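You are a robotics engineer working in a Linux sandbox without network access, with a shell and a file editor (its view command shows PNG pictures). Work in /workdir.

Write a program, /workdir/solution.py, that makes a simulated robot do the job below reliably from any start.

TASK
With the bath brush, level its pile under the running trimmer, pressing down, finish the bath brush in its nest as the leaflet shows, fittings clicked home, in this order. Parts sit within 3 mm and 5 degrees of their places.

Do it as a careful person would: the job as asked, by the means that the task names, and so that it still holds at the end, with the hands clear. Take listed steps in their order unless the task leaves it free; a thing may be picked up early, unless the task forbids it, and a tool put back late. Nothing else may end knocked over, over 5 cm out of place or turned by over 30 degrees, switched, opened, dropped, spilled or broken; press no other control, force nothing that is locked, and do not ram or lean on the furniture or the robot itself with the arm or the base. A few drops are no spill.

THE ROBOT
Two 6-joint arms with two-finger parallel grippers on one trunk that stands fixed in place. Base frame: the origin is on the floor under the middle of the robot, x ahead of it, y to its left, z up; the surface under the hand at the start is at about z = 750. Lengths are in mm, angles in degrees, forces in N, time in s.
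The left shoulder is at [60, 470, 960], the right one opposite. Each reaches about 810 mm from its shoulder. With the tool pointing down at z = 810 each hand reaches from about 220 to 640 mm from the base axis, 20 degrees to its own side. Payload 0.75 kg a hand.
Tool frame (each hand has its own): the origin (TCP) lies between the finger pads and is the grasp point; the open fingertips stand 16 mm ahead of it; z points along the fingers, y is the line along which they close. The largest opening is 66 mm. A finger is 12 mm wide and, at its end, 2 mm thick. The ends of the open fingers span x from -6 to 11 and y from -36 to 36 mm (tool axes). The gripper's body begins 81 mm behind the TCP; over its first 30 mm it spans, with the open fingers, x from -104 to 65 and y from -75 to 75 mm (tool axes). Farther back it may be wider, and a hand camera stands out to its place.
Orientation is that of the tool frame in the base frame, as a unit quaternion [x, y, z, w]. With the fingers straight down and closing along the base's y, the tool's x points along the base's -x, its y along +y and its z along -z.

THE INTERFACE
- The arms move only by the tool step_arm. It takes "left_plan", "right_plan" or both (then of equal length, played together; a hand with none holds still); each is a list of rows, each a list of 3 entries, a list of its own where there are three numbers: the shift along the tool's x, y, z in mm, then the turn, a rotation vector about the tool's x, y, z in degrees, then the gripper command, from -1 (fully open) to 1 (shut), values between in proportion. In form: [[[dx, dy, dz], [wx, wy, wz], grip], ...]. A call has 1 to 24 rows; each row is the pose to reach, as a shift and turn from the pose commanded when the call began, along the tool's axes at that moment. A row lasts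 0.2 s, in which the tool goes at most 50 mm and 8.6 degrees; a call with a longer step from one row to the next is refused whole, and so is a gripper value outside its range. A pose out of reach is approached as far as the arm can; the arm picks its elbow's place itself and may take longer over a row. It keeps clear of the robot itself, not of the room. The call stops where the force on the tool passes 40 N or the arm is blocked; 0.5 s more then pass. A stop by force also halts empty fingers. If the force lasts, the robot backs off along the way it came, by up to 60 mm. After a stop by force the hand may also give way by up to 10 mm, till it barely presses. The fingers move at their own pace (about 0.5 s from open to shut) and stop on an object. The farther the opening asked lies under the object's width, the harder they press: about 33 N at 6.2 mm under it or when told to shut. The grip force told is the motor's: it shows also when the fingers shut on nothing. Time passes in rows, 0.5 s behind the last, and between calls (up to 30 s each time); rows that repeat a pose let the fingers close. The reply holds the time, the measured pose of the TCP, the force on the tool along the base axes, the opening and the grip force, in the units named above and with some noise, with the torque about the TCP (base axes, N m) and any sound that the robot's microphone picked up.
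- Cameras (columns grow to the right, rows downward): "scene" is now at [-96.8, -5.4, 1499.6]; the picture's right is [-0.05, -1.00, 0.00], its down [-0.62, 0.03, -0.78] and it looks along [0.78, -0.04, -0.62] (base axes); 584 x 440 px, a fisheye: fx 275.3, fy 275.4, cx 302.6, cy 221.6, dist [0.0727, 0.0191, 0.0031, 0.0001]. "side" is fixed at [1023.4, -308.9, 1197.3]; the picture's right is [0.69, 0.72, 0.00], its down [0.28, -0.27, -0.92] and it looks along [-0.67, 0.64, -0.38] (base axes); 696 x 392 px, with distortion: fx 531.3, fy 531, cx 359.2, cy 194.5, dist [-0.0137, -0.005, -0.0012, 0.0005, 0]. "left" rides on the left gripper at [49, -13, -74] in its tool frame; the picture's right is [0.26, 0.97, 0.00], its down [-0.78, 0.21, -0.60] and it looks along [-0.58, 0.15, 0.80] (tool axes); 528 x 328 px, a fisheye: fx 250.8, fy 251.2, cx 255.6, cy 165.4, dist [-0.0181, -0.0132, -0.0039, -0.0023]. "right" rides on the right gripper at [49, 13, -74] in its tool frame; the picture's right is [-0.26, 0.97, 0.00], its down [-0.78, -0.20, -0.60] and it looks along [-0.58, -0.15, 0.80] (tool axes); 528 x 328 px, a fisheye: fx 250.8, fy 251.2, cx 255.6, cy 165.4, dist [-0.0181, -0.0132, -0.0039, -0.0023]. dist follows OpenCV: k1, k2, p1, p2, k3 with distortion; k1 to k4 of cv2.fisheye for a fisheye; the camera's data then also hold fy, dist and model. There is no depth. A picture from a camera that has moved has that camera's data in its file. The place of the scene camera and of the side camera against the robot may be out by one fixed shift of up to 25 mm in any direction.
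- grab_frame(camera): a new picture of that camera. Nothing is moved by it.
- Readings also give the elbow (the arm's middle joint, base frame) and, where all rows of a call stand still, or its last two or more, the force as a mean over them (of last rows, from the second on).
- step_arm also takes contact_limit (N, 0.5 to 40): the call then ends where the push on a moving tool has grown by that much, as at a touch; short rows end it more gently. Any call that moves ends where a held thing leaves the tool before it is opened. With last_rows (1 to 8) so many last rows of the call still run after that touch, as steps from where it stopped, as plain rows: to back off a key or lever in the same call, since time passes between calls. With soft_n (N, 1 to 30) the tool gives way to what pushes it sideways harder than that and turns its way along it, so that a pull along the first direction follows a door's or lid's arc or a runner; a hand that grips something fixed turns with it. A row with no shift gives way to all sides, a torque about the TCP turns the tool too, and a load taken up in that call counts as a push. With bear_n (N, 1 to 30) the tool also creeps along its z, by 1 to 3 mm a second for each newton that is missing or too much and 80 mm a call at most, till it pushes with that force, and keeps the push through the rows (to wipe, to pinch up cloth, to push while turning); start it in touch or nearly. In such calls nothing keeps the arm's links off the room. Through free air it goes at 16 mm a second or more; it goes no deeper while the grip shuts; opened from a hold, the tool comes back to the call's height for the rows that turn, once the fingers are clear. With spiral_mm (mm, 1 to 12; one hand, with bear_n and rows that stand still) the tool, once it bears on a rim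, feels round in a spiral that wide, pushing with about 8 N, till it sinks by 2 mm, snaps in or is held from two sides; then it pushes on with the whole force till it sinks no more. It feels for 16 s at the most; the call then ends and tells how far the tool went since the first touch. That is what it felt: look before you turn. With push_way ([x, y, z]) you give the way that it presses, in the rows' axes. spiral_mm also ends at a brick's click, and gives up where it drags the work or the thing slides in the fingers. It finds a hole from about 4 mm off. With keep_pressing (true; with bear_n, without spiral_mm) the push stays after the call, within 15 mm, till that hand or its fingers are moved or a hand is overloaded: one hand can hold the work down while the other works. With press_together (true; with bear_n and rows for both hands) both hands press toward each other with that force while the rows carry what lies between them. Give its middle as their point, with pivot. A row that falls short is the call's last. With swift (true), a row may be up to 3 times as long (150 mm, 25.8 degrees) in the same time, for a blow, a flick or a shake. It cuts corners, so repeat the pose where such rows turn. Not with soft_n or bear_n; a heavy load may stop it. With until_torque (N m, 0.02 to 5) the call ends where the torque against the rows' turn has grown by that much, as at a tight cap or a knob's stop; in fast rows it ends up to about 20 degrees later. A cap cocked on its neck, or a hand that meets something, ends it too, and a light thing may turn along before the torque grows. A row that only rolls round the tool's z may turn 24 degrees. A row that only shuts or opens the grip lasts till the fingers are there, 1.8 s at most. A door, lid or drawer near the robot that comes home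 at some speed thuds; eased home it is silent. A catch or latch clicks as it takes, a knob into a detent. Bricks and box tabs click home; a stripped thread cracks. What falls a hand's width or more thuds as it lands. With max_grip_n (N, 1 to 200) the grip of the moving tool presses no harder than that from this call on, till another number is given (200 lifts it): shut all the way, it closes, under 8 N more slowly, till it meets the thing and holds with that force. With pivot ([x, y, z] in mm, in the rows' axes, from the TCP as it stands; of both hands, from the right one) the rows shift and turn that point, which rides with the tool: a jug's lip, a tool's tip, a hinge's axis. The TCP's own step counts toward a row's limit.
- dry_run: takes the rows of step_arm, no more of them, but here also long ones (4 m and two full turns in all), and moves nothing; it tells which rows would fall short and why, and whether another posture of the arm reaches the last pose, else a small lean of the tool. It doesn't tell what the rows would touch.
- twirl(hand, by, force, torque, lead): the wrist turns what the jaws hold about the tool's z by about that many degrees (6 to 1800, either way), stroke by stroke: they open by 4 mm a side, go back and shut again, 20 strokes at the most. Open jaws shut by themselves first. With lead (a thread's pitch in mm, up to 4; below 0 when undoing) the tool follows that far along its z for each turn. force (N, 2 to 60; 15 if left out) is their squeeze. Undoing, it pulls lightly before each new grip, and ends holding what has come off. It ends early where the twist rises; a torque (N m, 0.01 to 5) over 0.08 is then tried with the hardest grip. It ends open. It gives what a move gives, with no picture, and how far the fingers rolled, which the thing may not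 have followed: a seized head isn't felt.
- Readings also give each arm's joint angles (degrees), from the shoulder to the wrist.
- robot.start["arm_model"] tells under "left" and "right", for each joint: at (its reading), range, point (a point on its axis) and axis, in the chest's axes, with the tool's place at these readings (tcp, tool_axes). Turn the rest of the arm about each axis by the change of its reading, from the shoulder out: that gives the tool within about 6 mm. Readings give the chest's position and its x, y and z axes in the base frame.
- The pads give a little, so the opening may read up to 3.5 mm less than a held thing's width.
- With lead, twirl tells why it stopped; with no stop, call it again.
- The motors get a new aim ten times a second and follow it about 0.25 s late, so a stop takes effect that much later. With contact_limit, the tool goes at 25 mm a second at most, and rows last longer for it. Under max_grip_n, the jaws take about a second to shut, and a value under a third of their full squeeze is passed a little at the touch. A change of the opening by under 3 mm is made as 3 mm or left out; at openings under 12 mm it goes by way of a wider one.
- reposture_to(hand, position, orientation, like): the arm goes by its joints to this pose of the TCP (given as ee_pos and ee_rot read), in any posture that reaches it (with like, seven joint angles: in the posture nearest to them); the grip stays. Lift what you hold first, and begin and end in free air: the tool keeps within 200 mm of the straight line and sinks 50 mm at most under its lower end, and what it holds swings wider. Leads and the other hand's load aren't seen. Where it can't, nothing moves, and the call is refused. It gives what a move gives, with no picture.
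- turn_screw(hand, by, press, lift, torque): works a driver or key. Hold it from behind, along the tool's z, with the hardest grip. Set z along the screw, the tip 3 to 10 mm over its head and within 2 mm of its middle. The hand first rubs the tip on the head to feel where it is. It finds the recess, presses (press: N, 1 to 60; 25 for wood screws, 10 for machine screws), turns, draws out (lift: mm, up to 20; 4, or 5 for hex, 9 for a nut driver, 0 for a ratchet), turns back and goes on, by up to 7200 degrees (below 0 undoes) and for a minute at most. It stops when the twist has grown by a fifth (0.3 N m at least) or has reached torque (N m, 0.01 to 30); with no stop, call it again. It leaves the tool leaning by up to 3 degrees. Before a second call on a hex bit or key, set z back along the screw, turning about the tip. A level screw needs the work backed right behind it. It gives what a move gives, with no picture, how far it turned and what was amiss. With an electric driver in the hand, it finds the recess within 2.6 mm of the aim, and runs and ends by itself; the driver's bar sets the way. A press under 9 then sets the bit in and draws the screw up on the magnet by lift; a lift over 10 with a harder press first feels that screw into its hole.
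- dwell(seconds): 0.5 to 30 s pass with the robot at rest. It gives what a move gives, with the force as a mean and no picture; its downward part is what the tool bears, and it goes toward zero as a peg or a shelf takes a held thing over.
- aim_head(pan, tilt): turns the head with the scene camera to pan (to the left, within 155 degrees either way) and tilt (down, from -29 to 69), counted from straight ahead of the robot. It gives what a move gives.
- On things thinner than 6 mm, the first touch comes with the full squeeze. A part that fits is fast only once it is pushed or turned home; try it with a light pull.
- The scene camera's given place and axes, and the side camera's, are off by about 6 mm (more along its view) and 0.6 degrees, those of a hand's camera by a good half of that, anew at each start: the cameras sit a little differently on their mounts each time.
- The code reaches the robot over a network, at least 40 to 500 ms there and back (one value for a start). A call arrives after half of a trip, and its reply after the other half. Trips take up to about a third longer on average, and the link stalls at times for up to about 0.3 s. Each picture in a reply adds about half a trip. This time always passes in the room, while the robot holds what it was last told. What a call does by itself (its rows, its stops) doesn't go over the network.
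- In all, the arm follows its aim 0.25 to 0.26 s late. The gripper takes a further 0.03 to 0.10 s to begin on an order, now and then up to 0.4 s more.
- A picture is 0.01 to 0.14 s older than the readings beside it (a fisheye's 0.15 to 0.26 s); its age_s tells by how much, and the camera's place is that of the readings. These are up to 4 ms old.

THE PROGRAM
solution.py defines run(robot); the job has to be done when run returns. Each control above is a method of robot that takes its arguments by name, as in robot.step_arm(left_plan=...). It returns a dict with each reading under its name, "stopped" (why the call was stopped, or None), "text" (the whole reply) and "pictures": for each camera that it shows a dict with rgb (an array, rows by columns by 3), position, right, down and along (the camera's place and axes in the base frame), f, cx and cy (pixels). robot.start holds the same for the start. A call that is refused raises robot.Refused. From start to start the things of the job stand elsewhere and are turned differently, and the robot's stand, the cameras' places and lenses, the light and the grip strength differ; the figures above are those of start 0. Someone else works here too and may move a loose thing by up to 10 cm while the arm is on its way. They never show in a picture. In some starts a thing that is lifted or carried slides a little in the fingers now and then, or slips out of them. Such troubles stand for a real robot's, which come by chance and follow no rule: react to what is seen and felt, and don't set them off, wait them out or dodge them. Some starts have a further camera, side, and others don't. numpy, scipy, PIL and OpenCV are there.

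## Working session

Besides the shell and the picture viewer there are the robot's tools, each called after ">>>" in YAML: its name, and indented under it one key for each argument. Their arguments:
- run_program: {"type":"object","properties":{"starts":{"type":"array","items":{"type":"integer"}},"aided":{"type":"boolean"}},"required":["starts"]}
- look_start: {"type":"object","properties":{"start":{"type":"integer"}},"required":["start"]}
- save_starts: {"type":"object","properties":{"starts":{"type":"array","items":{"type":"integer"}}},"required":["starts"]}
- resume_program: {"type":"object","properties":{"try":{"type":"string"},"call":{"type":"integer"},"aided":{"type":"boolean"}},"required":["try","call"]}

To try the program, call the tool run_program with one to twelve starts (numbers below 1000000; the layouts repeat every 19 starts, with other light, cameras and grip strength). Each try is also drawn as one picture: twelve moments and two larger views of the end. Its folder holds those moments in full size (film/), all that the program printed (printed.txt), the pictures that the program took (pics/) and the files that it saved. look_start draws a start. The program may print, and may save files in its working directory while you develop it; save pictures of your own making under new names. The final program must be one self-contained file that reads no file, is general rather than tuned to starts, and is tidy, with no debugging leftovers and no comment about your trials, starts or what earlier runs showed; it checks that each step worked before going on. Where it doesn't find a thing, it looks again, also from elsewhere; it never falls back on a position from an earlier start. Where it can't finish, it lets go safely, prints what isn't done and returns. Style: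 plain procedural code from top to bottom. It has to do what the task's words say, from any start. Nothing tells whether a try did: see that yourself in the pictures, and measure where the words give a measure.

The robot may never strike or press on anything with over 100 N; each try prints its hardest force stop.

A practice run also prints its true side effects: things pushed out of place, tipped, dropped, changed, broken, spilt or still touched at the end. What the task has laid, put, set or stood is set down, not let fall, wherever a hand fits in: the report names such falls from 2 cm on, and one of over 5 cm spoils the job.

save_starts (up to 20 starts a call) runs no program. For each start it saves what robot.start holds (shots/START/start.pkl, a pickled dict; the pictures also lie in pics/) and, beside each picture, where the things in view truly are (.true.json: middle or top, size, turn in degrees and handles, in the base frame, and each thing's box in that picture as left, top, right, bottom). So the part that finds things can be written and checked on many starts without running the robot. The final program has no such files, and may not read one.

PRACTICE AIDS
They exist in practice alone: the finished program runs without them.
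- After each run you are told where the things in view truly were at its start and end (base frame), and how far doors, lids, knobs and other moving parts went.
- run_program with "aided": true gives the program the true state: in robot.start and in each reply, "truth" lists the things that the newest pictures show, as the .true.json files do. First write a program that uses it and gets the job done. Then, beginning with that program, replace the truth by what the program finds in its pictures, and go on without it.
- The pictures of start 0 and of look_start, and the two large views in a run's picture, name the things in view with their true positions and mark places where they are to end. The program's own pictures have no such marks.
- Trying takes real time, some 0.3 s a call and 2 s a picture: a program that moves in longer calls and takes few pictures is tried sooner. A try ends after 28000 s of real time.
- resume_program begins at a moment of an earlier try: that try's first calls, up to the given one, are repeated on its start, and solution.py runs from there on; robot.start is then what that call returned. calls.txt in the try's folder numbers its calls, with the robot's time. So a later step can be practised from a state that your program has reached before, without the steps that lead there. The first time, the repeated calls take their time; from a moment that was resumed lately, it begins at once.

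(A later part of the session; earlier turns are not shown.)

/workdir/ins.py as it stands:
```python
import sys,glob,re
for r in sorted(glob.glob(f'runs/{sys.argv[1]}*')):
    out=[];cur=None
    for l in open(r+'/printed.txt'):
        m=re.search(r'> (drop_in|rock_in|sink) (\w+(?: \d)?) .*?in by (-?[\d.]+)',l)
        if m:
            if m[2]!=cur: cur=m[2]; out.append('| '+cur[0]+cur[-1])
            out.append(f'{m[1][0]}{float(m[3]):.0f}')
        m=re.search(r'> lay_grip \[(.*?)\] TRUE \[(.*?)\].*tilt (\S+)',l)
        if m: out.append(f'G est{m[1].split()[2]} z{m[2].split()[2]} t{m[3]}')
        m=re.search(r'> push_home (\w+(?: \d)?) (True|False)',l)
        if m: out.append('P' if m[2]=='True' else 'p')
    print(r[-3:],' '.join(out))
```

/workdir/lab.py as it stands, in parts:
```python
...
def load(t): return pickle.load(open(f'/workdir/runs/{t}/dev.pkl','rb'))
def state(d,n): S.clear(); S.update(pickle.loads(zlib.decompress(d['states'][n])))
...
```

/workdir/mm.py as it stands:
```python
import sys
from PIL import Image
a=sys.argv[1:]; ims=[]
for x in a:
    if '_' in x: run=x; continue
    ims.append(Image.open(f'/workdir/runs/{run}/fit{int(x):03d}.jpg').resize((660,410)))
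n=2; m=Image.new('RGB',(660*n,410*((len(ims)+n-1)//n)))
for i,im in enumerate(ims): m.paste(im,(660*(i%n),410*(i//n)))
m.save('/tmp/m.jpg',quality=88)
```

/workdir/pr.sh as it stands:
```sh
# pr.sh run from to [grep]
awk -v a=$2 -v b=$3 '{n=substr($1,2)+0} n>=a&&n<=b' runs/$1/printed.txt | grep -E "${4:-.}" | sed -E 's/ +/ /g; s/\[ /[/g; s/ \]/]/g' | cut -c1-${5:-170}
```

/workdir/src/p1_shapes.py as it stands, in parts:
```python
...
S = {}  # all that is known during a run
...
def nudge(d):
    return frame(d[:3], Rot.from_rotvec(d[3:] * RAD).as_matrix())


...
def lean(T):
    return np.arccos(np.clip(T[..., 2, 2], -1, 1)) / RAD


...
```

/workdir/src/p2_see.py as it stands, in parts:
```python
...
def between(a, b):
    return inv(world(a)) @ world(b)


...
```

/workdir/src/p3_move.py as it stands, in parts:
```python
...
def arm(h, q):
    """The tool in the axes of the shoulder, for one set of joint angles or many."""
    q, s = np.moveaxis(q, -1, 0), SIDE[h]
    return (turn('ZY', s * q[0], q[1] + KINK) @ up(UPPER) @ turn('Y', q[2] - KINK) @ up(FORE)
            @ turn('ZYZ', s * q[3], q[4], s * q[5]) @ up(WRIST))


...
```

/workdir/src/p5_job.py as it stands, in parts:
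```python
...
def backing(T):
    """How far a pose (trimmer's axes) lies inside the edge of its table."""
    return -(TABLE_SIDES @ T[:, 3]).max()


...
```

>>> run_program:
  starts: [287,289,290,293,294,297,298,299,300,301,302,303]
  aided: true

```text
start 287: the program ran to its end; ended at 650 s after 435 calls; force stops 0; side effects: none; picture: runs/061_start287/film.png
truly, at the start (base frame, mm): bath brush middle [417.0, 127.0, 789.0], turned -91.0 degrees; work board middle [363.0, 40.0, 762.0], turned -91.0 degrees; wooden grip middle [304.0, -104.0, 771.0], turned -91.0 degrees; brass rivet middle [375.0, -55.0, 780.0], turned -91.0 degrees; brass rivet middle [374.0, -105.0, 780.0], turned -91.0 degrees; brass rivet middle [373.0, -155.0, 780.0], turned -91.0 degrees; red thumb pad middle [430.0, -57.0, 776.0], turned -91.0 degrees; steel eyelet middle [429.0, -107.0, 777.0], turned -91.0 degrees; white hanging loop middle [428.0, -157.0, 784.0], turned -91.0 degrees; rough brush middle [596.0, 181.0, 911.0], turned 60.0 degrees; rough brush middle [594.0, 180.0, 865.0], turned 10.0 degrees; rough brush middle [592.0, 179.0, 819.0], turned -40.0 degrees; fibre wad middle [533.0, -112.0, 754.0]; rough brush middle [575.0, 57.0, 773.0], turned 8.0 degrees; fibre wad middle [543.0, -63.0, 754.0]; rough brush middle [589.0, 178.0, 773.0], turned -90.0 degrees
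truly, at the end (base frame, mm): bath brush middle [310.0, 128.0, 789.0], turned -91.0 degrees; work board middle [363.0, 40.0, 762.0], turned -91.0 degrees; wooden grip middle [309.0, 81.0, 789.0], turned -91.0 degrees; brass rivet middle [309.0, 108.0, 786.0], turned -92.0 degrees; brass rivet middle [309.0, 80.0, 786.0], turned -62.0 degrees; brass rivet middle [308.0, 53.0, 786.0], turned -68.0 degrees; red thumb pad middle [310.0, 141.0, 782.0], turned -65.0 degrees; steel eyelet middle [307.0, 23.0, 778.0], turned -78.0 degrees; white hanging loop middle [307.0, 23.0, 794.0], turned -92.0 degrees; bath brush leaflet middle [337.0, 521.0, 883.0], turned -90.0 degrees
truly, parts that move: clamp screw turns from 0 (shut) to 180 (open) degrees: 180 at the start, 180 to 180 on the way, 180 at the end; trimmer head slides from -6 (shut) to 10 (open) mm: -0 at the start, -0.1 to -0 on the way, -0.1 at the end; sanding drum turns from 0 (shut) to 360 (open) degrees: 297629 at the start, 297629 to 754368 on the way, 754368 at the end

start 289: the program ran to its end; ended at 701 s after 465 calls; force stops 0; side effects: none; picture: runs/061_start289/film.png
truly, at the start (base frame, mm): bath brush middle [407.0, 192.0, 789.0], turned -86.0 degrees; work board middle [362.0, 100.0, 762.0], turned -86.0 degrees; wooden grip middle [317.0, -48.0, 771.0], turned -86.0 degrees; brass rivet middle [383.0, 7.0, 780.0], turned -86.0 degrees; brass rivet middle [387.0, -43.0, 780.0], turned -86.0 degrees; brass rivet middle [391.0, -93.0, 780.0], turned -86.0 degrees; red thumb pad middle [438.0, 11.0, 776.0], turned -86.0 degrees; steel eyelet middle [442.0, -39.0, 777.0], turned -86.0 degrees; white hanging loop middle [446.0, -89.0, 784.0], turned -86.0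 degrees; rough brush middle [596.0, 231.0, 911.0], turned 60.0 degrees; rough brush middle [594.0, 230.0, 865.0], turned 10.0 degrees; rough brush middle [592.0, 229.0, 819.0], turned -40.0 degrees; rough brush middle [550.0, 110.0, 773.0], turned 1.0 degrees; fibre wad middle [533.0, -62.0, 754.0]; rough brush middle [589.0, 228.0, 773.0], turned -90.0 degrees; fibre wad middle [543.0, -13.0, 754.0]
truly, at the end (base frame, mm): bath brush middle [298.0, 183.0, 789.0], turned -85.0 degrees; work board middle [360.0, 100.0, 762.0], turned -86.0 degrees; wooden grip middle [301.0, 135.0, 789.0], turned -85.0 degrees; brass rivet middle [300.0, 163.0, 786.0], turned -99.0 degrees; brass rivet middle [302.0, 136.0, 786.0], turned -87.0 degrees; brass rivet middle [304.0, 108.0, 786.0], turned -70.0 degrees; red thumb pad middle [297.0, 196.0, 782.0], turned 35.0 degrees; steel eyelet middle [306.0, 79.0, 778.0], turned -56.0 degrees; white hanging loop middle [306.0, 78.0, 794.0], turned -86.0 degrees
truly, parts that move: clamp screw turns from 0 (shut) to 180 (open) degrees: 180 at the start, 180 to 180 on the way, 180 at the end; sanding drum turns from 0 (shut) to 360 (open) degrees: 299357 at the start, 299357 to 854160 on the way, 854160 at the end; trimmer head slides from -6 (shut) to 10 (open) mm: -0 at the start, -0 to -0 on the way, -0 at the end

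start 290: the program ran to its end; ended at 777 s after 503 calls; force stops 0; side effects: none; picture: runs/061_start290/film.png
truly, at the start (base frame, mm): bath brush middle [447.0, 31.0, 789.0], turned -89.0 degrees; work board middle [397.0, -58.0, 762.0], turned -89.0 degrees; wooden grip middle [345.0, -204.0, 771.0], turned -89.0 degrees; brass rivet middle [414.0, -152.0, 780.0], turned -89.0 degrees; brass rivet middle [415.0, -202.0, 780.0], turned -89.0 degrees; brass rivet middle [416.0, -252.0, 780.0], turned -89.0 degrees; red thumb pad middle [469.0, -151.0, 776.0], turned -89.0 degrees; steel eyelet middle [470.0, -201.0, 777.0], turned -89.0 degrees; white hanging loop middle [471.0, -252.0, 784.0], turned -89.0 degrees; rough brush middle [646.0, 131.0, 911.0], turned 60.0 degrees; rough brush middle [644.0, 130.0, 865.0], turned 10.0 degrees; rough brush middle [602.0, 8.0, 773.0], turned 2.0 degrees; fibre wad middle [583.0, -162.0, 754.0]; rough brush middle [642.0, 129.0, 819.0], turned -40.0 degrees; fibre wad middle [643.0, -236.0, 756.0]; matted fibre clump middle [631.0, -189.0, 757.0], turned -90.0 degrees
truly, at the end (base frame, mm): bath brush middle [341.0, 31.0, 789.0], turned -89.0 degrees; work board middle [397.0, -58.0, 762.0], turned -89.0 degrees; wooden grip middle [341.0, -17.0, 789.0], turned -89.0 degrees; brass rivet middle [341.0, 11.0, 786.0], turned -74.0 degrees; brass rivet middle [342.0, -17.0, 786.0], turned -60.0 degrees; brass rivet middle [342.0, -44.0, 786.0], turned -57.0 degrees; red thumb pad middle [340.0, 44.0, 782.0], turned -58.0 degrees; steel eyelet middle [343.0, -74.0, 778.0], turned -59.0 degrees; white hanging loop middle [343.0, -75.0, 794.0], turned -89.0 degrees; bath brush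 leaflet middle [399.0, 471.0, 883.0], turned -82.0 degrees
truly, parts that move: clamp screw turns from 0 (shut) to 180 (open) degrees: 180 at the start, 180 to 180 on the way, 180 at the end; sanding drum turns from 0 (shut) to 360 (open) degrees: 298781 at the start, 298781 to 1.28057e+06 on the way, 1.28057e+06 at the end; trimmer head slides from -6 (shut) to 10 (open) mm: -0 at the start, -0.1 to -0 on the way, -0.1 at the end

start 293: the program ran to its end; ended at 631 s after 348 calls; force stops 0; side effects: none; picture: runs/061_start293/film.png
truly, at the start (base frame, mm): bath brush middle [402.0, 135.0, 789.0], turned -88.0 degrees; work board middle [354.0, 45.0, 762.0], turned -88.0 degrees; wooden grip middle [305.0, -102.0, 771.0], turned -88.0 degrees; brass rivet middle [373.0, -50.0, 780.0], turned -88.0 degrees; brass rivet middle [374.0, -100.0, 780.0], turned -88.0 degrees; brass rivet middle [376.0, -150.0, 780.0], turned -88.0 degrees; red thumb pad middle [427.0, -47.0, 776.0], turned -88.0 degrees; steel eyelet middle [429.0, -97.0, 777.0], turned -88.0 degrees; white hanging loop middle [431.0, -148.0, 784.0], turned -88.0 degrees; fibre wad middle [533.0, -62.0, 754.0]; rough brush middle [596.0, 231.0, 911.0], turned 60.0 degrees; fibre wad middle [543.0, -13.0, 754.0]; matted fibre clump middle [581.0, -89.0, 757.0], turned -90.0 degrees; fibre wad middle [593.0, -136.0, 756.0]; matted fibre clump middle [580.0, -33.0, 761.0], turned -90.0 degrees; fibre wad middle [603.0, -181.0, 757.0]
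truly, at the end (base frame, mm): bath brush middle [298.0, 108.0, 794.0], turned -89.0 degrees; work board middle [354.0, 45.0, 762.0], turned -88.0 degrees; wooden grip middle [299.0, 60.0, 792.0], turned -89.0 degrees; brass rivet middle [298.0, 88.0, 790.0], turned -105.0 degrees; brass rivet middle [374.0, -97.0, 779.0], turned -56.0 degrees; brass rivet middle [376.0, -150.0, 780.0], turned -88.0 degrees; red thumb pad middle [427.0, -48.0, 776.0], turned -88.0 degrees; steel eyelet middle [429.0, -98.0, 777.0], turned -88.0 degrees; white hanging loop middle [431.0, -148.0, 784.0], turned -88.0 degrees
truly, parts that move: clamp screw turns from 0 (shut) to 180 (open) degrees: 180 at the start, 180 to 180 on the way, 180 at the end; sanding drum turns from 0 (shut) to 360 (open) degrees: 328359 at the start, 328359 to 916800 on the way, 916800 at the end; trimmer head slides from -6 (shut) to 10 (open) mm: -0 at the start, -0.1 to -0 on the way, -0.1 at the end

start 294: the program ran to its end; ended at 624 s after 416 calls; force stops 0; side effects: none; picture: runs/061_start294/film.png
truly, at the start (base frame, mm): bath brush middle [371.0, 226.0, 789.0], turned -91.0 degrees; work board middle [318.0, 139.0, 762.0], turned -91.0 degrees; wooden grip middle [261.0, -5.0, 771.0], turned -91.0 degrees; brass rivet middle [332.0, 44.0, 780.0], turned -91.0 degrees; brass rivet middle [331.0, -6.0, 780.0], turned -91.0 degrees; brass rivet middle [330.0, -56.0, 780.0], turned -91.0 degrees; red thumb pad middle [387.0, 43.0, 776.0], turned -91.0 degrees; steel eyelet middle [386.0, -7.0, 777.0], turned -91.0 degrees; white hanging loop middle [385.0, -58.0, 784.0], turned -91.0 degrees; rough brush middle [546.0, 281.0, 911.0], turned 60.0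 degrees; rough brush middle [544.0, 280.0, 865.0], turned 10.0 degrees; fibre wad middle [483.0, -12.0, 754.0]; rough brush middle [542.0, 279.0, 819.0], turned -40.0 degrees; fibre wad middle [493.0, 37.0, 754.0]; matted fibre clump middle [531.0, -39.0, 757.0], turned -90.0 degrees; rough brush middle [499.0, 155.0, 773.0], turned -1.0 degrees
truly, at the end (base frame, mm): bath brush middle [264.0, 226.0, 789.0], turned -91.0 degrees; work board middle [318.0, 139.0, 762.0], turned -91.0 degrees; wooden grip middle [263.0, 179.0, 789.0], turned -91.0 degrees; brass rivet middle [264.0, 206.0, 786.0], turned -74.0 degrees; brass rivet middle [264.0, 179.0, 786.0], turned -110.0 degrees; brass rivet middle [264.0, 151.0, 786.0], turned -91.0 degrees; red thumb pad middle [265.0, 239.0, 782.0], turned 60.0 degrees; steel eyelet middle [263.0, 121.0, 778.0], turned -121.0 degrees; white hanging loop middle [263.0, 121.0, 794.0], turned -91.0 degrees
truly, parts that move: clamp screw turns from 0 (shut) to 180 (open) degrees: 180 at the start, 180 to 180 on the way, 180 at the end; sanding drum turns from 0 (shut) to 360 (open) degrees: 283143 at the start, 283143 to 805546 on the way, 805546 at the end; trimmer head slides from -6 (shut) to 10 (open) mm: -0 at the start, -0 to -0 on the way, -0 at the end

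start 297: the program ran to its end; ended at 746 s after 441 calls; force stops 0; side effects: none; picture: runs/061_start297/film.png
truly, at the start (base frame, mm): bath brush middle [399.0, 119.0, 789.0], turned -91.0 degrees; work board middle [346.0, 32.0, 762.0], turned -91.0 degrees; wooden grip middle [288.0, -112.0, 771.0], turned -91.0 degrees; brass rivet middle [359.0, -63.0, 780.0], turned -91.0 degrees; brass rivet middle [358.0, -113.0, 780.0], turned -91.0 degrees; brass rivet middle [357.0, -163.0, 780.0], turned -91.0 degrees; red thumb pad middle [414.0, -64.0, 776.0], turned -91.0 degrees; steel eyelet middle [413.0, -114.0, 777.0], turned -91.0 degrees; white hanging loop middle [412.0, -164.0, 784.0], turned -91.0 degrees; fibre wad middle [533.0, -62.0, 754.0]; fibre wad middle [593.0, -136.0, 756.0]; fibre wad middle [603.0, -181.0, 757.0]; matted fibre clump middle [581.0, -89.0, 757.0], turned -90.0 degrees; fibre wad middle [543.0, -13.0, 754.0]; matted fibre clump middle [580.0, -33.0, 761.0], turned -90.0 degrees; matted fibre clump middle [617.0, -110.0, 759.0], turned -90.0 degrees
truly, at the end (base frame, mm): bath brush middle [291.0, 120.0, 789.0], turned -91.0 degrees; work board middle [346.0, 32.0, 762.0], turned -91.0 degrees; wooden grip middle [290.0, 72.0, 789.0], turned -91.0 degrees; brass rivet middle [291.0, 100.0, 786.0], turned -76.0 degrees; brass rivet middle [291.0, 72.0, 786.0], turned -76.0 degrees; brass rivet middle [290.0, 45.0, 786.0], turned -64.0 degrees; red thumb pad middle [292.0, 133.0, 782.0], turned -76.0 degrees; steel eyelet middle [290.0, 15.0, 778.0], turned -75.0 degrees; white hanging loop middle [290.0, 14.0, 794.0], turned -91.0 degrees
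truly, parts that move: clamp screw turns from 0 (shut) to 180 (open) degrees: 180 at the start, 180 to 180 on the way, 180 at the end; sanding drum turns from 0 (shut) to 360 (open) degrees: 335818 at the start, 335818 to 1.00548e+06 on the way, 1.00548e+06 at the end; trimmer head slides from -6 (shut) to 10 (open) mm: -0 at the start, -0.1 to -0 on the way, -0.1 at the end

start 298: the program ran to its end; ended at 707 s after 421 calls; force stops 0; side effects: none; picture: runs/061_start298/film.png
truly, at the start (base frame, mm): bath brush middle [368.0, 226.0, 789.0], turned -91.0 degrees; work board middle [315.0, 139.0, 762.0], turned -91.0 degrees; wooden grip middle [257.0, -5.0, 771.0], turned -91.0 degrees; brass rivet middle [328.0, 44.0, 780.0], turned -91.0 degrees; brass rivet middle [327.0, -6.0, 780.0], turned -91.0 degrees; brass rivet middle [326.0, -56.0, 780.0], turned -91.0 degrees; red thumb pad middle [383.0, 43.0, 776.0], turned -91.0 degrees; steel eyelet middle [382.0, -7.0, 777.0], turned -91.0 degrees; white hanging loop middle [381.0, -57.0, 784.0], turned -91.0 degrees; fibre wad middle [483.0, -12.0, 754.0]; fibre wad middle [493.0, 37.0, 754.0]; rough brush middle [546.0, 281.0, 911.0], turned 60.0 degrees; matted fibre clump middle [531.0, -39.0, 757.0], turned -90.0 degrees; matted fibre clump middle [530.0, 17.0, 761.0], turned -90.0 degrees; fibre wad middle [543.0, -86.0, 756.0]; matted fibre clump middle [551.0, 9.0, 763.0], turned -90.0 degrees
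truly, at the end (base frame, mm): bath brush middle [261.0, 228.0, 789.0], turned -91.0 degrees; work board middle [315.0, 139.0, 762.0], turned -91.0 degrees; wooden grip middle [261.0, 180.0, 789.0], turned -91.0 degrees; brass rivet middle [261.0, 208.0, 786.0], turned -76.0 degrees; brass rivet middle [261.0, 181.0, 786.0], turned -91.0 degrees; brass rivet middle [260.0, 153.0, 786.0], turned -89.0 degrees; red thumb pad middle [262.0, 241.0, 782.0], turned 59.0 degrees; steel eyelet middle [260.0, 123.0, 778.0], turned -121.0 degrees; white hanging loop middle [260.0, 123.0, 794.0], turned -91.0 degrees
truly, parts that move: clamp screw turns from 0 (shut) to 180 (open) degrees: 180 at the start, 180 to 180 on the way, 180 at the end; sanding drum turns from 0 (shut) to 360 (open) degrees: 319632 at the start, 319632 to 960807 on the way, 960807 at the end; trimmer head slides from -6 (shut) to 10 (open) mm: -0 at the start, -0.1 to -0 on the way, -0.1 at the end

start 299: the program ran to its end; ended at 383 s after 210 calls; force stops 0; side effects: wad bench was pushed out of place; wad bench was pushed out of place; wad bench was pushed out of place; picture: runs/061_start299/film.png
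truly, at the start (base frame, mm): bath brush middle [416.0, 61.0, 789.0], turned -88.0 degrees; work board middle [366.0, -29.0, 762.0], turned -88.0 degrees; wooden grip middle [315.0, -175.0, 771.0], turned -88.0 degrees; brass rivet middle [384.0, -123.0, 780.0], turned -88.0 degrees; brass rivet middle [385.0, -173.0, 780.0], turned -88.0 degrees; brass rivet middle [387.0, -223.0, 780.0], turned -88.0 degrees; red thumb pad middle [439.0, -122.0, 776.0], turned -88.0 degrees; steel eyelet middle [440.0, -172.0, 777.0], turned -88.0 degrees; white hanging loop middle [442.0, -222.0, 784.0], turned -88.0 degrees; rough brush middle [556.0, 57.0, 773.0], turned -2.0 degrees; rough brush middle [596.0, 181.0, 911.0], turned 60.0 degrees; rough brush middle [594.0, 180.0, 865.0], turned 10.0 degrees; fibre wad middle [543.0, -63.0, 754.0]; rough brush middle [592.0, 179.0, 819.0], turned -40.0 degrees; fibre wad middle [581.0, -22.0, 755.0]; fibre wad middle [533.0, -112.0, 754.0]
truly, at the end (base frame, mm): bath brush middle [572.0, -65.0, 788.0], turned 127.0 degrees; work board middle [366.0, -29.0, 762.0], turned -88.0 degrees; wooden grip middle [315.0, -175.0, 771.0], turned -88.0 degrees; brass rivet middle [384.0, -123.0, 780.0], turned -88.0 degrees; brass rivet middle [385.0, -173.0, 780.0], turned -88.0 degrees; brass rivet middle [387.0, -223.0, 780.0], turned -88.0 degrees; red thumb pad middle [439.0, -122.0, 776.0], turned -88.0 degrees; steel eyelet middle [440.0, -172.0, 777.0], turned -88.0 degrees; white hanging loop middle [442.0, -222.0, 784.0], turned -88.0 degrees; bath brush leaflet middle [389.0, 490.0, 883.0], turned -87.0 degrees
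truly, parts that move: clamp screw turns from 0 (shut) to 180 (open) degrees: 180 at the start, 180 to 180 on the way, 180 at the end; sanding drum turns from 0 (shut) to 360 (open) degrees: 279975 at the start, 279975 to 1.0026e+06 on the way, 1.0026e+06 at the end; trimmer head slides from -6 (shut) to 10 (open) mm: -0 at the start, -0.1 to -0 on the way, -0.1 at the end

start 300: the program ran to its end; ended at 930 s after 533 calls; force stops 0; side effects: none; picture: runs/061_start300/film.png
truly, at the start (base frame, mm): bath brush middle [262.0, 25.0, 789.0], turned 89.0 degrees; work board middle [315.0, 112.0, 762.0], turned 89.0 degrees; wooden grip middle [372.0, 256.0, 771.0], turned 89.0 degrees; brass rivet middle [301.0, 207.0, 780.0], turned 89.0 degrees; brass rivet middle [302.0, 257.0, 780.0], turned 89.0 degrees; brass rivet middle [302.0, 307.0, 780.0], turned 89.0 degrees; red thumb pad middle [246.0, 208.0, 776.0], turned 89.0 degrees; steel eyelet middle [247.0, 258.0, 777.0], turned 89.0 degrees; white hanging loop middle [247.0, 308.0, 784.0], turned 89.0 degrees; trimmed brush middle [537.0, 466.0, 869.0], turned 21.0 degrees; trimmed brush middle [536.0, 465.0, 835.0], turned -16.0 degrees; rough brush middle [546.0, 281.0, 911.0], turned 60.0 degrees; trimmed brush middle [537.0, 463.0, 801.0], turned -53.0 degrees; fibre wad middle [483.0, -12.0, 754.0]; rough brush middle [544.0, 280.0, 865.0], turned 10.0 degrees; fibre wad middle [493.0, 37.0, 754.0]
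truly, at the end (base frame, mm): bath brush middle [370.0, 22.0, 789.0], turned 89.0 degrees; work board middle [315.0, 112.0, 762.0], turned 89.0 degrees; wooden grip middle [371.0, 69.0, 789.0], turned 89.0 degrees; brass rivet middle [370.0, 42.0, 786.0], turned 73.0 degrees; brass rivet middle [370.0, 70.0, 786.0], turned 73.0 degrees; brass rivet middle [371.0, 97.0, 786.0], turned 61.0 degrees; red thumb pad middle [370.0, 9.0, 782.0], turned 137.0 degrees; steel eyelet middle [371.0, 127.0, 778.0], turned 115.0 degrees; white hanging loop middle [371.0, 128.0, 794.0], turned 90.0 degrees
truly, parts that move: clamp screw turns from 0 (shut) to 180 (open) degrees: 180 at the start, 180 to 180 on the way, 180 at the end; sanding drum turns from 0 (shut) to 360 (open) degrees: 321936 at the start, 321936 to 972787 on the way, 972787 at the end; trimmer head slides from -6 (shut) to 10 (open) mm: -0 at the start, -0.1 to -0 on the way, -0.1 at the end

start 301: the program ran to its end; ended at 701 s after 459 calls; force stops 0; side effects: none; picture: runs/061_start301/film.png
truly, at the start (base frame, mm): bath brush middle [412.0, 166.0, 789.0], turned -92.0 degrees; work board middle [356.0, 80.0, 762.0], turned -92.0 degrees; wooden grip middle [295.0, -62.0, 771.0], turned -92.0 degrees; brass rivet middle [367.0, -15.0, 780.0], turned -92.0 degrees; brass rivet middle [365.0, -65.0, 780.0], turned -92.0 degrees; brass rivet middle [363.0, -115.0, 780.0], turned -92.0 degrees; red thumb pad middle [422.0, -18.0, 776.0], turned -92.0 degrees; steel eyelet middle [420.0, -68.0, 777.0], turned -92.0 degrees; white hanging loop middle [418.0, -118.0, 784.0], turned -92.0 degrees; fibre wad middle [533.0, -62.0, 754.0]; fibre wad middle [543.0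, -13.0, 754.0]; matted fibre clump middle [581.0, -89.0, 757.0], turned -90.0 degrees; fibre wad middle [593.0, -136.0, 756.0]; matted fibre clump middle [580.0, -33.0, 761.0], turned -90.0 degrees; fibre wad middle [603.0, -181.0, 757.0]; matted fibre clump middle [601.0, -41.0, 763.0], turned -90.0 degrees
truly, at the end (base frame, mm): bath brush middle [306.0, 170.0, 789.0], turned -93.0 degrees; work board middle [356.0, 80.0, 762.0], turned -92.0 degrees; wooden grip middle [303.0, 122.0, 789.0], turned -93.0 degrees; brass rivet middle [305.0, 150.0, 786.0], turned -108.0 degrees; brass rivet middle [304.0, 123.0, 786.0], turned -130.0 degrees; brass rivet middle [302.0, 95.0, 786.0], turned -70.0 degrees; red thumb pad middle [307.0, 183.0, 782.0], turned -121.0 degrees; steel eyelet middle [301.0, 65.0, 778.0], turned -61.0 degrees; white hanging loop middle [301.0, 65.0, 794.0], turned -94.0 degrees
truly, parts that move: clamp screw turns from 0 (shut) to 180 (open) degrees: 180 at the start, 180 to 180 on the way, 180 at the end; sanding drum turns from 0 (shut) to 360 (open) degrees: 301488 at the start, 301488 to 913431 on the way, 913431 at the end; trimmer head slides from -6 (shut) to 10 (open) mm: -0 at the start, -0.1 to -0 on the way, -0.1 at the end

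start 302: the program ran to its end; ended at 700 s after 435 calls; force stops 0; side effects: none; picture: runs/061_start302/film.png
truly, at the start (base frame, mm): bath brush middle [292.0, -142.0, 789.0], turned 90.0 degrees; work board middle [344.0, -54.0, 762.0], turned 90.0 degrees; wooden grip middle [399.0, 91.0, 771.0], turned 90.0 degrees; brass rivet middle [329.0, 41.0, 780.0], turned 90.0 degrees; brass rivet middle [329.0, 91.0, 780.0], turned 90.0 degrees; brass rivet middle [330.0, 141.0, 780.0], turned 90.0 degrees; red thumb pad middle [274.0, 42.0, 776.0], turned 90.0 degrees; steel eyelet middle [274.0, 92.0, 777.0], turned 90.0 degrees; white hanging loop middle [275.0, 142.0, 784.0], turned 90.0 degrees; rough brush middle [596.0, 131.0, 911.0], turned 60.0 degrees; rough brush middle [594.0, 130.0, 865.0], turned 10.0 degrees; trimmed brush middle [587.0, 316.0, 869.0], turned 21.0 degrees; rough brush middle [592.0, 129.0, 819.0], turned -40.0 degrees; trimmed brush middle [586.0, 315.0, 835.0], turned -16.0 degrees; trimmed brush middle [587.0, 313.0, 801.0], turned -53.0 degrees; bath brush leaflet middle [348.0, 465.0, 883.0], turned -91.0 degrees
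truly, at the end (base frame, mm): bath brush middle [400.0, -142.0, 789.0], turned 90.0 degrees; work board middle [344.0, -54.0, 762.0], turned 90.0 degrees; wooden grip middle [400.0, -94.0, 789.0], turned 90.0 degrees; brass rivet middle [400.0, -122.0, 786.0], turned 75.0 degrees; brass rivet middle [400.0, -94.0, 786.0], turned 75.0 degrees; brass rivet middle [400.0, -67.0, 786.0], turned 44.0 degrees; red thumb pad middle [400.0, -155.0, 782.0], turned 29.0 degrees; steel eyelet middle [399.0, -37.0, 778.0], turned 91.0 degrees; white hanging loop middle [399.0, -36.0, 794.0], turned 90.0 degrees; bath brush leaflet middle [348.0, 465.0, 883.0], turned -91.0 degrees
truly, parts that move: clamp screw turns from 0 (shut) to 180 (open) degrees: 180 at the start, 180 to 180 on the way, 180 at the end; trimmer head slides from -6 (shut) to 10 (open) mm: -0 at the start, -0.1 to -0 on the way, -0.1 at the end; sanding drum turns from 0 (shut) to 360 (open) degrees: 285907 at the start, 285907 to 968871 on the way, 968871 at the end

start 303: the program ran to its end; ended at 716 s after 450 calls; force stops 0; side effects: none; picture: runs/061_start303/film.png
truly, at the start (base frame, mm): bath brush middle [452.0, 246.0, 789.0], turned -90.0 degrees; work board middle [399.0, 159.0, 762.0], turned -90.0 degrees; wooden grip middle [344.0, 14.0, 771.0], turned -90.0 degrees; brass rivet middle [414.0, 64.0, 780.0], turned -90.0 degrees; brass rivet middle [414.0, 14.0, 780.0], turned -90.0 degrees; brass rivet middle [414.0, -36.0, 780.0], turned -90.0 degrees; red thumb pad middle [469.0, 63.0, 776.0], turned -90.0 degrees; steel eyelet middle [469.0, 13.0, 777.0], turned -90.0 degrees; white hanging loop middle [469.0, -37.0, 784.0], turned -90.0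 degrees; rough brush middle [646.0, 281.0, 911.0], turned 60.0 degrees; rough brush middle [644.0, 280.0, 865.0], turned 10.0 degrees; rough brush middle [642.0, 279.0, 819.0], turned -40.0 degrees; rough brush middle [599.0, 150.0, 773.0], turned 2.0 degrees; rough brush middle [639.0, 278.0, 773.0], turned -90.0 degrees; trimmed brush middle [637.0, 466.0, 869.0], turned 21.0 degrees; trimmed brush middle [636.0, 465.0, 835.0], turned -16.0 degrees
truly, at the end (base frame, mm): bath brush middle [345.0, 246.0, 789.0], turned -90.0 degrees; work board middle [399.0, 159.0, 762.0], turned -90.0 degrees; wooden grip middle [344.0, 199.0, 789.0], turned -90.0 degrees; brass rivet middle [345.0, 226.0, 786.0], turned -75.0 degrees; brass rivet middle [345.0, 199.0, 786.0], turned -90.0 degrees; brass rivet middle [345.0, 171.0, 786.0], turned -75.0 degrees; red thumb pad middle [345.0, 259.0, 782.0], turned 15.0 degrees; steel eyelet middle [345.0, 141.0, 778.0], turned -124.0 degrees; white hanging loop middle [345.0, 141.0, 794.0], turned -89.0 degrees
truly, parts that move: clamp screw turns from 0 (shut) to 180 (open) degrees: 180 at the start, 180 to 180 on the way, 180 at the end; sanding drum turns from 0 (shut) to 360 (open) degrees: 349843 at the start, 349843 to 820061 on the way, 820061 at the end; trimmer head slides from -6 (shut) to 10 (open) mm: -0 at the start, -0 to -0 on the way, -0 at the end
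```

```bash
cd /workdir; python ins.py 061; for r in runs/061*; do echo "${r: -3} $(grep -E '> (stroke|pile_top)' $r/printed.txt | awk '{printf "%s %s ", substr($4,1,1), $5}') deepest $(grep '> slide' $r/printed.txt | sed -E 's/.*TRUE \[ *(-?[0-9]+)\. *(-?[0-9]+)\. *(-?[0-9]+).*/\1 \2 \3/' | sort -n | tail -1) | $(grep -E '^(Trying|Stopped|The hands|[A-Za-z]*Error)' $r/printed.txt | cut -c1-70 | tr '\n' ';')"; done
```

```text
287 G est-0.4 z789 t0 | r1 d4 s19 P | r2 d9 s21 P | r3 d1 r9 s19 P | pd d6 s10 P | et r6 s16 P | lp r7 s13
289 G est-1.2 z789 t0 | r1 d4 s20 P | r2 d4 s20 P | r3 d5 s21 P | pd d4 s10 P | et r2 r7 s14 P | lp r8 s11
290 G est-0.1 z789 t0 | r1 d4 s21 P | r2 d5 s19 P | r3 d4 s20 P | pd d4 s10 P | et r6 s16 P | lp r5 s12
293 G est0.2 z789 t0 | r1 d4 s20 P | r2 d1 r7 d-4 r-6 d-3 r-1 d-7 r-2
294 G est0.2 z789 t0 | r1 d2 s20 P | r2 d4 s20 P | r3 d4 s20 P | pd d4 s11 P | et r6 s14 P | lp r9 s12
297 G est-0.4 z789 t0 | r1 d5 s21 P | r2 d1 s21 P | r3 d4 s20 P | pd d4 s9 P | et r6 s14 P | lp r4 s12
298 G est-0. z789 t0 | r1 d4 s21 P | r2 d4 s20 P | r3 d4 s20 P | pd d4 s11 P | et r5 s15 P | lp r10 s11
299 
300 G est0.4 z789 t0 | r1 d5 s20 P | r2 d4 s20 P | r3 d5 s21 P | pd d2 s9 P | et r7 s15 P | lp r6 s12
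301 G est0.6 z789 t0 | r1 d4 s19 P | r2 d3 s19 P | r3 d3 s20 P | pd d4 s8 P | et r1 r6 s14 P | lp r8 s10
302 G est0.2 z789 t0 | r1 d4 s21 P | r2 d4 s19 P | r3 d5 s19 P | pd d5 s11 P | et r7 s16 P | lp r7 s11
303 G est0.5 z789 t0 | r1 d4 s20 P | r2 d2 s20 P | r3 d4 s20 P | pd d4 s10 P | et r1 r1 r1 s1 r1 r1 r1 r5 s14 P | lp r10 s11
287 s 14.7 s 42.5 p 34.0  deepest 41 42 0 | 
289 s 10.6 s 43.1 p 34.0  deepest 43 -23 0 | Trying again: row 1 steps farther than a row can; nothing moved;
290 s 8.6 s 29.8 p 34.0 s 31.8 p 34.0 s 33.1 p 34.0  deepest 32 39 3 | 
293 s 13.3 s 42.9 p 34.0  deepest 42 -23 0 | Trying again: the right arm cannot reach;Trying again: the right arm cannot reach;Trying again: the right arm cannot reach;Stopped: the right arm cannot reach. Not done: click the rivet 2 home;;
294 s 12.8 s 40.7 p 34.0  deepest 39 -22 0 | 
297 s 8.7 s 35.6 p 34.0  deepest 34 -40 0 | 
298 s 11.4 s 40.7 p 34.0  deepest 41 -23 0 | 
299 s 12.3 s 41.3 p 35.0  deepest 38 -30 0 | Trying again: the left arm was stopped on its way;Trying again: the brush is out of reach;Trying again: the brush is out of reach;Stopped: the brush is out of reach. Not done: lay the brush in its nes;
300 s 13.2 s 39.9 p 34.0  deepest 40 -22 0 | 
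301 s 15.0 s 42.4 p 35.0  deepest 40 -26 0 | 
302 s 11.8 s 36.1 p 37.60000000000001  deepest 36 35 0 | 
303 s 12.4 s 41.6 p 35.0  deepest 39 -22 0 | 
```

```bash
cd /workdir && bash pr.sh 061_start299 160 215 '> (take|carry|let_go|find|put|choose|aim)|TEXT|seek|drive l' 200 | head -40
```

```text
[160 289s] drive l [669 119 1002] miss [1.4 0.2 -0.9] F [14 -8 2] w 56.3 q [31 39 55 -3 31 0]
[162 291s] drive l [668 118 999] miss [0.3 -0.4 0.4] F [14 -8 1] w 56.3 q [31 39 56 -4 30 1]
[164 292s] > take left brush in hand [159.7 -0.1 11.7 78.9 0. 161.6] w 33.5 TRUE [749 77 1013] yaw 150.0 tilt 0 est-true [-9.2 0.9 -1.8]
[165 294s] drive l [652 106 1000] miss [-1.2 -3.5 0.6] F [12 -8 -1] w 33.5 q [33 37 58 -4 29 1] push [-0.3 -0.2 -0.5]
[166 296s] drive l [640 103 1000] miss [0.4 -1.2 0.7] F [12 -9 0] w 33.5 q [34 35 62 -3 28 0] push [-0.3 -0.1 -0.5]
[167 298s] drive l [621 103 1000] miss [0.1 -1.4 0.8] F [12 -8 0] w 33.5 q [34 31 69 -3 25 0] push [-0.3 0. -0.5]
[168 300s] drive l [603 105 1000] miss [-0.4 -0.4 0.6] F [4 -2 0] w 33.5 q [35 27 75 -3 22 0] push [-0.3 0. -0.5]
[169 302s] drive l [586 108 999] miss [0.9 1. 0.2] F [12 -6 0] w 33.5 q [36 24 80 -3 20 0] push [-0.3 0. -0.5]
[172 306s] drive l [586 109 1024] miss [-0.3 0.7 -0.5] F [0 1 -4] w 50.4 q [36 23 77 -3 24 -1]
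[173 306s] > let_go brush [-159.7 -36.2 0. 0. 0. 143.2] TRUE [662 59 1013] yaw 145.0 tilt 0 est-true [-9. 1.6 -1.8]
[173 306s] > carrying_grasp 134.0 38 [10. 72. -176.] [103. 63. 27.]
[174 310s] drive l [606 93 1020] miss [0.5 -0.7 0.2] F [-7 6 -2] w 56.3 q [36 39 43 -2 56 -1]
[176 312s] drive l [607 94 998] miss [0.4 0.6 -0.5] F [13 -10 2] w 56.3 q [36 38 49 -2 51 -1]
[178 313s] drive l [607 94 992] miss [0.6 0.5 -2.9] F [4 -3 3] w 56.3 q [36 38 50 -2 50 -1]
[179 314s] drive l [606 94 995] miss [-0.7 0.5 -0.] F [-13 8 -3] w 56.3 q [36 38 49 -2 51 -1]
[181 316s] > take left brush in hand [133.9 -0.2 7.3 58.3 -0.2 170.1] w 33.7 TRUE [662 59 1013] yaw 145.0 tilt 0 est-true [-9.5 1.5 -1.7]
[182 318s] drive l [607 93 1014] miss [1.4 -0.2 -3.2] F [-12 9 -7] w 33.7 q [36 40 43 -2 56 -1]
[184 318s] TEXT heard: thud | stopped in row 6 (left hand): the held thing left the tool; the commanded pose is now the measured one
[184 321s] drive l [509 22 1044] miss [94.6 -72.7 245.3] F [-3 2 -2] w 0.0 q [42 29 58 13 50 -19]
[184 321s] > carry RAISED Trouble('the left arm was stopped on its way')
[185 323s] > put_back left
[186 324s] drive l [508 20 1092] miss [-0.7 -0.1 16.7] F [-10 9 -6] w 49.9 q [42 29 51 13 55 -17]
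[188 329s] drive l [108 269 1098] miss [0.4 0.9 0.1] F [2 -3 2] w 49.9 q [75 -30 108 0 95 30]
[190 333s] seek brush 0.15 [577.9 -92.2 1044. -4.5 8.4 123.7]
[192 341s] drive l [587 108 1058] miss [0.7 0.3 -0.9] F [-13 6 -4] w 65.9 q [30 33 50 16 57 17]
[193 341s] seek brush 0.19 [715.3 20. 987.3 -0.2 1. 149.9]
[194 345s] drive l [108 269 1098] miss [-0. 0.9 -0.2] F [1 -4 4] w 65.9 q [75 -30 108 0 95 30]
[196 348s] seek brush 0.19 [294.2 126.8 761.2 0.5 -0.3 -88.3]
[198 352s] seek brush 0.46 [621.2 -132.8 750. 0.1 0. 125.9]
[200 356s] seek brush 0.55 [617.3 -126.5 747.1 4.8 3.2 127.6]
[200 356s] > find brush board [104. 257.5 -18.9 -1.3 -6. -144.] TRUE [572 -65 788] yaw 127.0 tilt 20 est-true [0.2 -0.2 -14.8]
[200 356s] > choose RAISED Trouble('the brush is out of reach')
[204 366s] seek brush 0.46 [631.6 -134.2 748.2 8.7 7.4 129.4]
[204 366s] > find brush board [112.1 271.6 -17.8 -1.2 -11.9 -141.6] TRUE [572 -65 788] yaw 127.0 tilt 20 est-true [14.3 -8.9 -12.]
[204 366s] > choose RAISED Trouble('the brush is out of reach')
[208 377s] seek brush 0.78 [602.6 -131. 762.1 12.9 20.4 126.3]
[208 377s] > find brush board [108.2 242.5 -3.9 5.3 -25.1 -142.2] TRUE [572 -65 788] yaw 127.0 tilt 20 est-true [-9.7 -0.9 -1.5]
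[208 377s] > choose RAISED Trouble('the brush is out of reach')
```

```bash
cd /workdir && n=$(grep -m1 'choose rivet 2' runs/061_start293/printed.txt | sed -E 's/^\[([0-9]+).*/\1/'); bash pr.sh 061_start293 $n $((n+28)) '> |TEXT|look' 170 | sed 's/held.*//' | head -44
```

```text
[266 476s] look l l-1.00 l+1.00 bd0.91 bh1.00 gp0.58 r10.97 r20.86 r30.93 pd1.00 et0.71 lp0.54 
[266 476s] > push_home rivet 1 True [-1.1 -0.1 1.2 -0.9 -0. -0.4] TRUE [295 110 786] yaw -103.0 tilt 0 est-true [3.1 4. 1.4]
[266 476s] > fit_part rivet 1 clicked True [-1.1 -0.1 1.2 -0.9 -0. -0.4] TRUE [295 110 786] yaw -103.0 tilt 0 est-true [3.1 4. 1.4] [-1.2 -0.7 0.1]
[266 476s] > choose rivet 2 right tilt 8 [49. 34. 91. 0. 49. -3.] [66. 56. 48. 0. 69. -16.]
[269 483s] look r r-0.76 r+0.80 bd0.90 bh0.96 gp0.84 tr0.15 r20.88 r30.93 pd1.00 et0.77 lp0.65 
[271 486s] look r r-0.60 r+0.59 bd0.89 bh0.90 r20.87 r30.86 pd1.00 et0.83 lp0.45 
[274 489s] look r r-0.51 bd0.83 bh1.00 gp0.70 r20.93 r30.89 pd1.00 lp0.36 
[274 489s] > take right rivet 2 in hand [-0.6 0.2 22. 14.8 -1.4 164.5] w 10.9 TRUE [374 -100 780] yaw -88.0 tilt 1 est-true [2.8 2.1 -0.5]
[276 492s] look r r-0.60 r+0.77 bd0.86 bh0.97 gp0.86 r20.90 r30.91 pd1.00 lp0.54 
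[278 497s] look r r-1.00 r+0.76 bd0.91 bh0.90 gp0.60 r10.35 r20.89 
[278 497s] > carry rivet 2 in hand [-0.7 0.1 21.7 9. -0.2 165.] TRUE [294 81 822] yaw -58.0 tilt 3 est-true [2.9 2.3 -0.3]
[280 500s] look r r-0.96 r+0.67 bd0.93 bh0.89 gp0.60 r20.94 
[282 502s] look r r-0.95 r+0.41 bd0.93 bh0.93 gp0.76 r10.10 r20.89 
[282 502s] > aim rivet 2 [1.4 0.2 26. -0.3 -0.4 0.1] TRUE [296 82 812] yaw -57.0 tilt 3 est-true [2.4 1.2 -0.3]
[283 505s] > drop_in rivet 2 in by 0.8 [-0.6 1.1 22. 0.1 0.2 -0.1] [-4 -8 6] TRUE [296 82 808] yaw -58.0 tilt 3 est-true [3.4 3.2 -0.3]
[284 505s] look r r-0.96 r+0.29 bd0.96 bh0.85 gp0.75 r10.16 r20.95 
[286 508s] look r r-1.00 r+0.57 bd0.83 bh0.93 gp0.28 r10.32 r20.93 
[288 513s] look r r-1.00 r+0.67 bd0.69 bh0.94 gp0.86 r20.93 
[289 519s] > rock_in rivet 2 [0. 0. 1. 0.] in by 6.8 [4.1 0.6 16. -0.4 -1. -0.4] [-3 -9 5] TRUE [297 80 802] yaw -56.0 tilt 18 est-true [2.9 0.3 -0.6]
[290 519s] look r r-0.85 r+0.06 bd0.90 bh0.90 gp0.70 r10.56 r20.86 
[292 522s] look r r-0.82 bd0.86 bh0.06 gp0.09 r20.86 
[292 522s] > aim RAISED Trouble('the right arm cannot reach')
[292 522s] > drop_in RAISED Trouble('the right arm cannot reach')
[292 522s] > fit_part RAISED Trouble('the right arm cannot reach')
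[294 526s] look r r-0.75 r+0.04 bd0.88 bh0.08 gp0.06 r20.85 
[294 526s] > carry RAISED Trouble('the right arm cannot reach')
[294 526s] > fit_part RAISED Trouble('the right arm cannot reach')
```

```bash
cd /workdir && bash pr.sh 061_start299 180 184 'look|jaws' 200; python - <<'E'
exec(open('lab.py').read())
d=load('061_start299')
for e in d['log']:
    if e[1]=='step_arm' and 180<=e[0]<=184:
        r=e[3]; print(e[0],r['left_width'],r['left_finger_force'],[(x['centre'],x.get('tilt')) for x in r['truth'] if x['name']=='bath brush'])
        if e[0]==184:
            state(d,183); T0=arm('left',S['aim']['left']); B=between('left joints','brush'); W=between('trimmer','left joints')
            for row in e[2]['left_plan'][:8]:
                T=W@nudge(np.r_[row[0],row[1]])@B; print('  ',T[:3,3].round(),round(float(lean(T))),round(backing(T)))
E
grep -h 'jaws (0,)' runs/061*/printed.txt | awk '{print $6,$7}' | awk '$1>32{printf "%s ",$2}' | cut -c1-700; python mm.py 061_start299 181 183 061_start293 290 292
```

```text
[180 316s] jaws (0,) {} 33.7 28.1 moved [0.6 -0.2 0.4]
[181 316s] look l l-0.59 l+0.67 bh0.84 tr0.45 held [133.9 -0.2 7.3 58.3 -0.2 170.1]
[183 318s] look l l-0.69 l+1.00 bh0.84 tr0.50 held [133.7 -0.3 7.2 58.4 0. 170.]
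180 33.7 28.1 [([662.0, 59.0, 1013.0], 0)]
182 33.7 28.1 [([664.0, 59.0, 1032.0], 0)]
184 0.0 19.4 [([572.0, -65.0, 788.0], 20)]
   [-175.  -50.   40.] 1 54
   [-202.  -70.   51.] 2 34
   [-229.  -90.   59.] 3 5
   [-257. -110.   66.] 5 -25
   [-285. -131.   70.] 6 -55
   [-313. -151.   74.] 7 -85
   [-342. -170.   76.] 7 -116
   [-369. -188.   78.] 8 -144
28.1 27.9 28.0 28.3 28.1 28.0 28.0 27.7 28.0 24.8 24.9 25.2 24.8 24.5 24.6 24.9 24.7 25.0 25.3 33.4 32.6 32.9 32.7 33.0 33.1 33.4 33.2 33.6 33.2 33.2 22.6 22.9 23.4 22.8 22.9 22.9 22.8 23.1 32.5 33.2 33.1 33.5 33.2 32.8 33.2 33.4 32.8 33.3 32.7 33.0 32.9 33.1 32.7 33.1 32.8 33.4 33.2 33.2 32.8 33.2 33.1 33.2 33.0 28.0 27.8 28.8 28.4 28.2 28.2 28.1 32.9 32.7 32.8 32.6 32.9 32.7 32.7 33.1 32.3 33.3 32.9 32.9 33.2 32.9 32.5 32.6 32.9 33.4 33.3 33.1 32.8 32.7 32.8 33.2 33.1 33.1 32.6 33.1 32.1 32.3 31.6 31.8 32.4 31.9 32.2 31.5 
```

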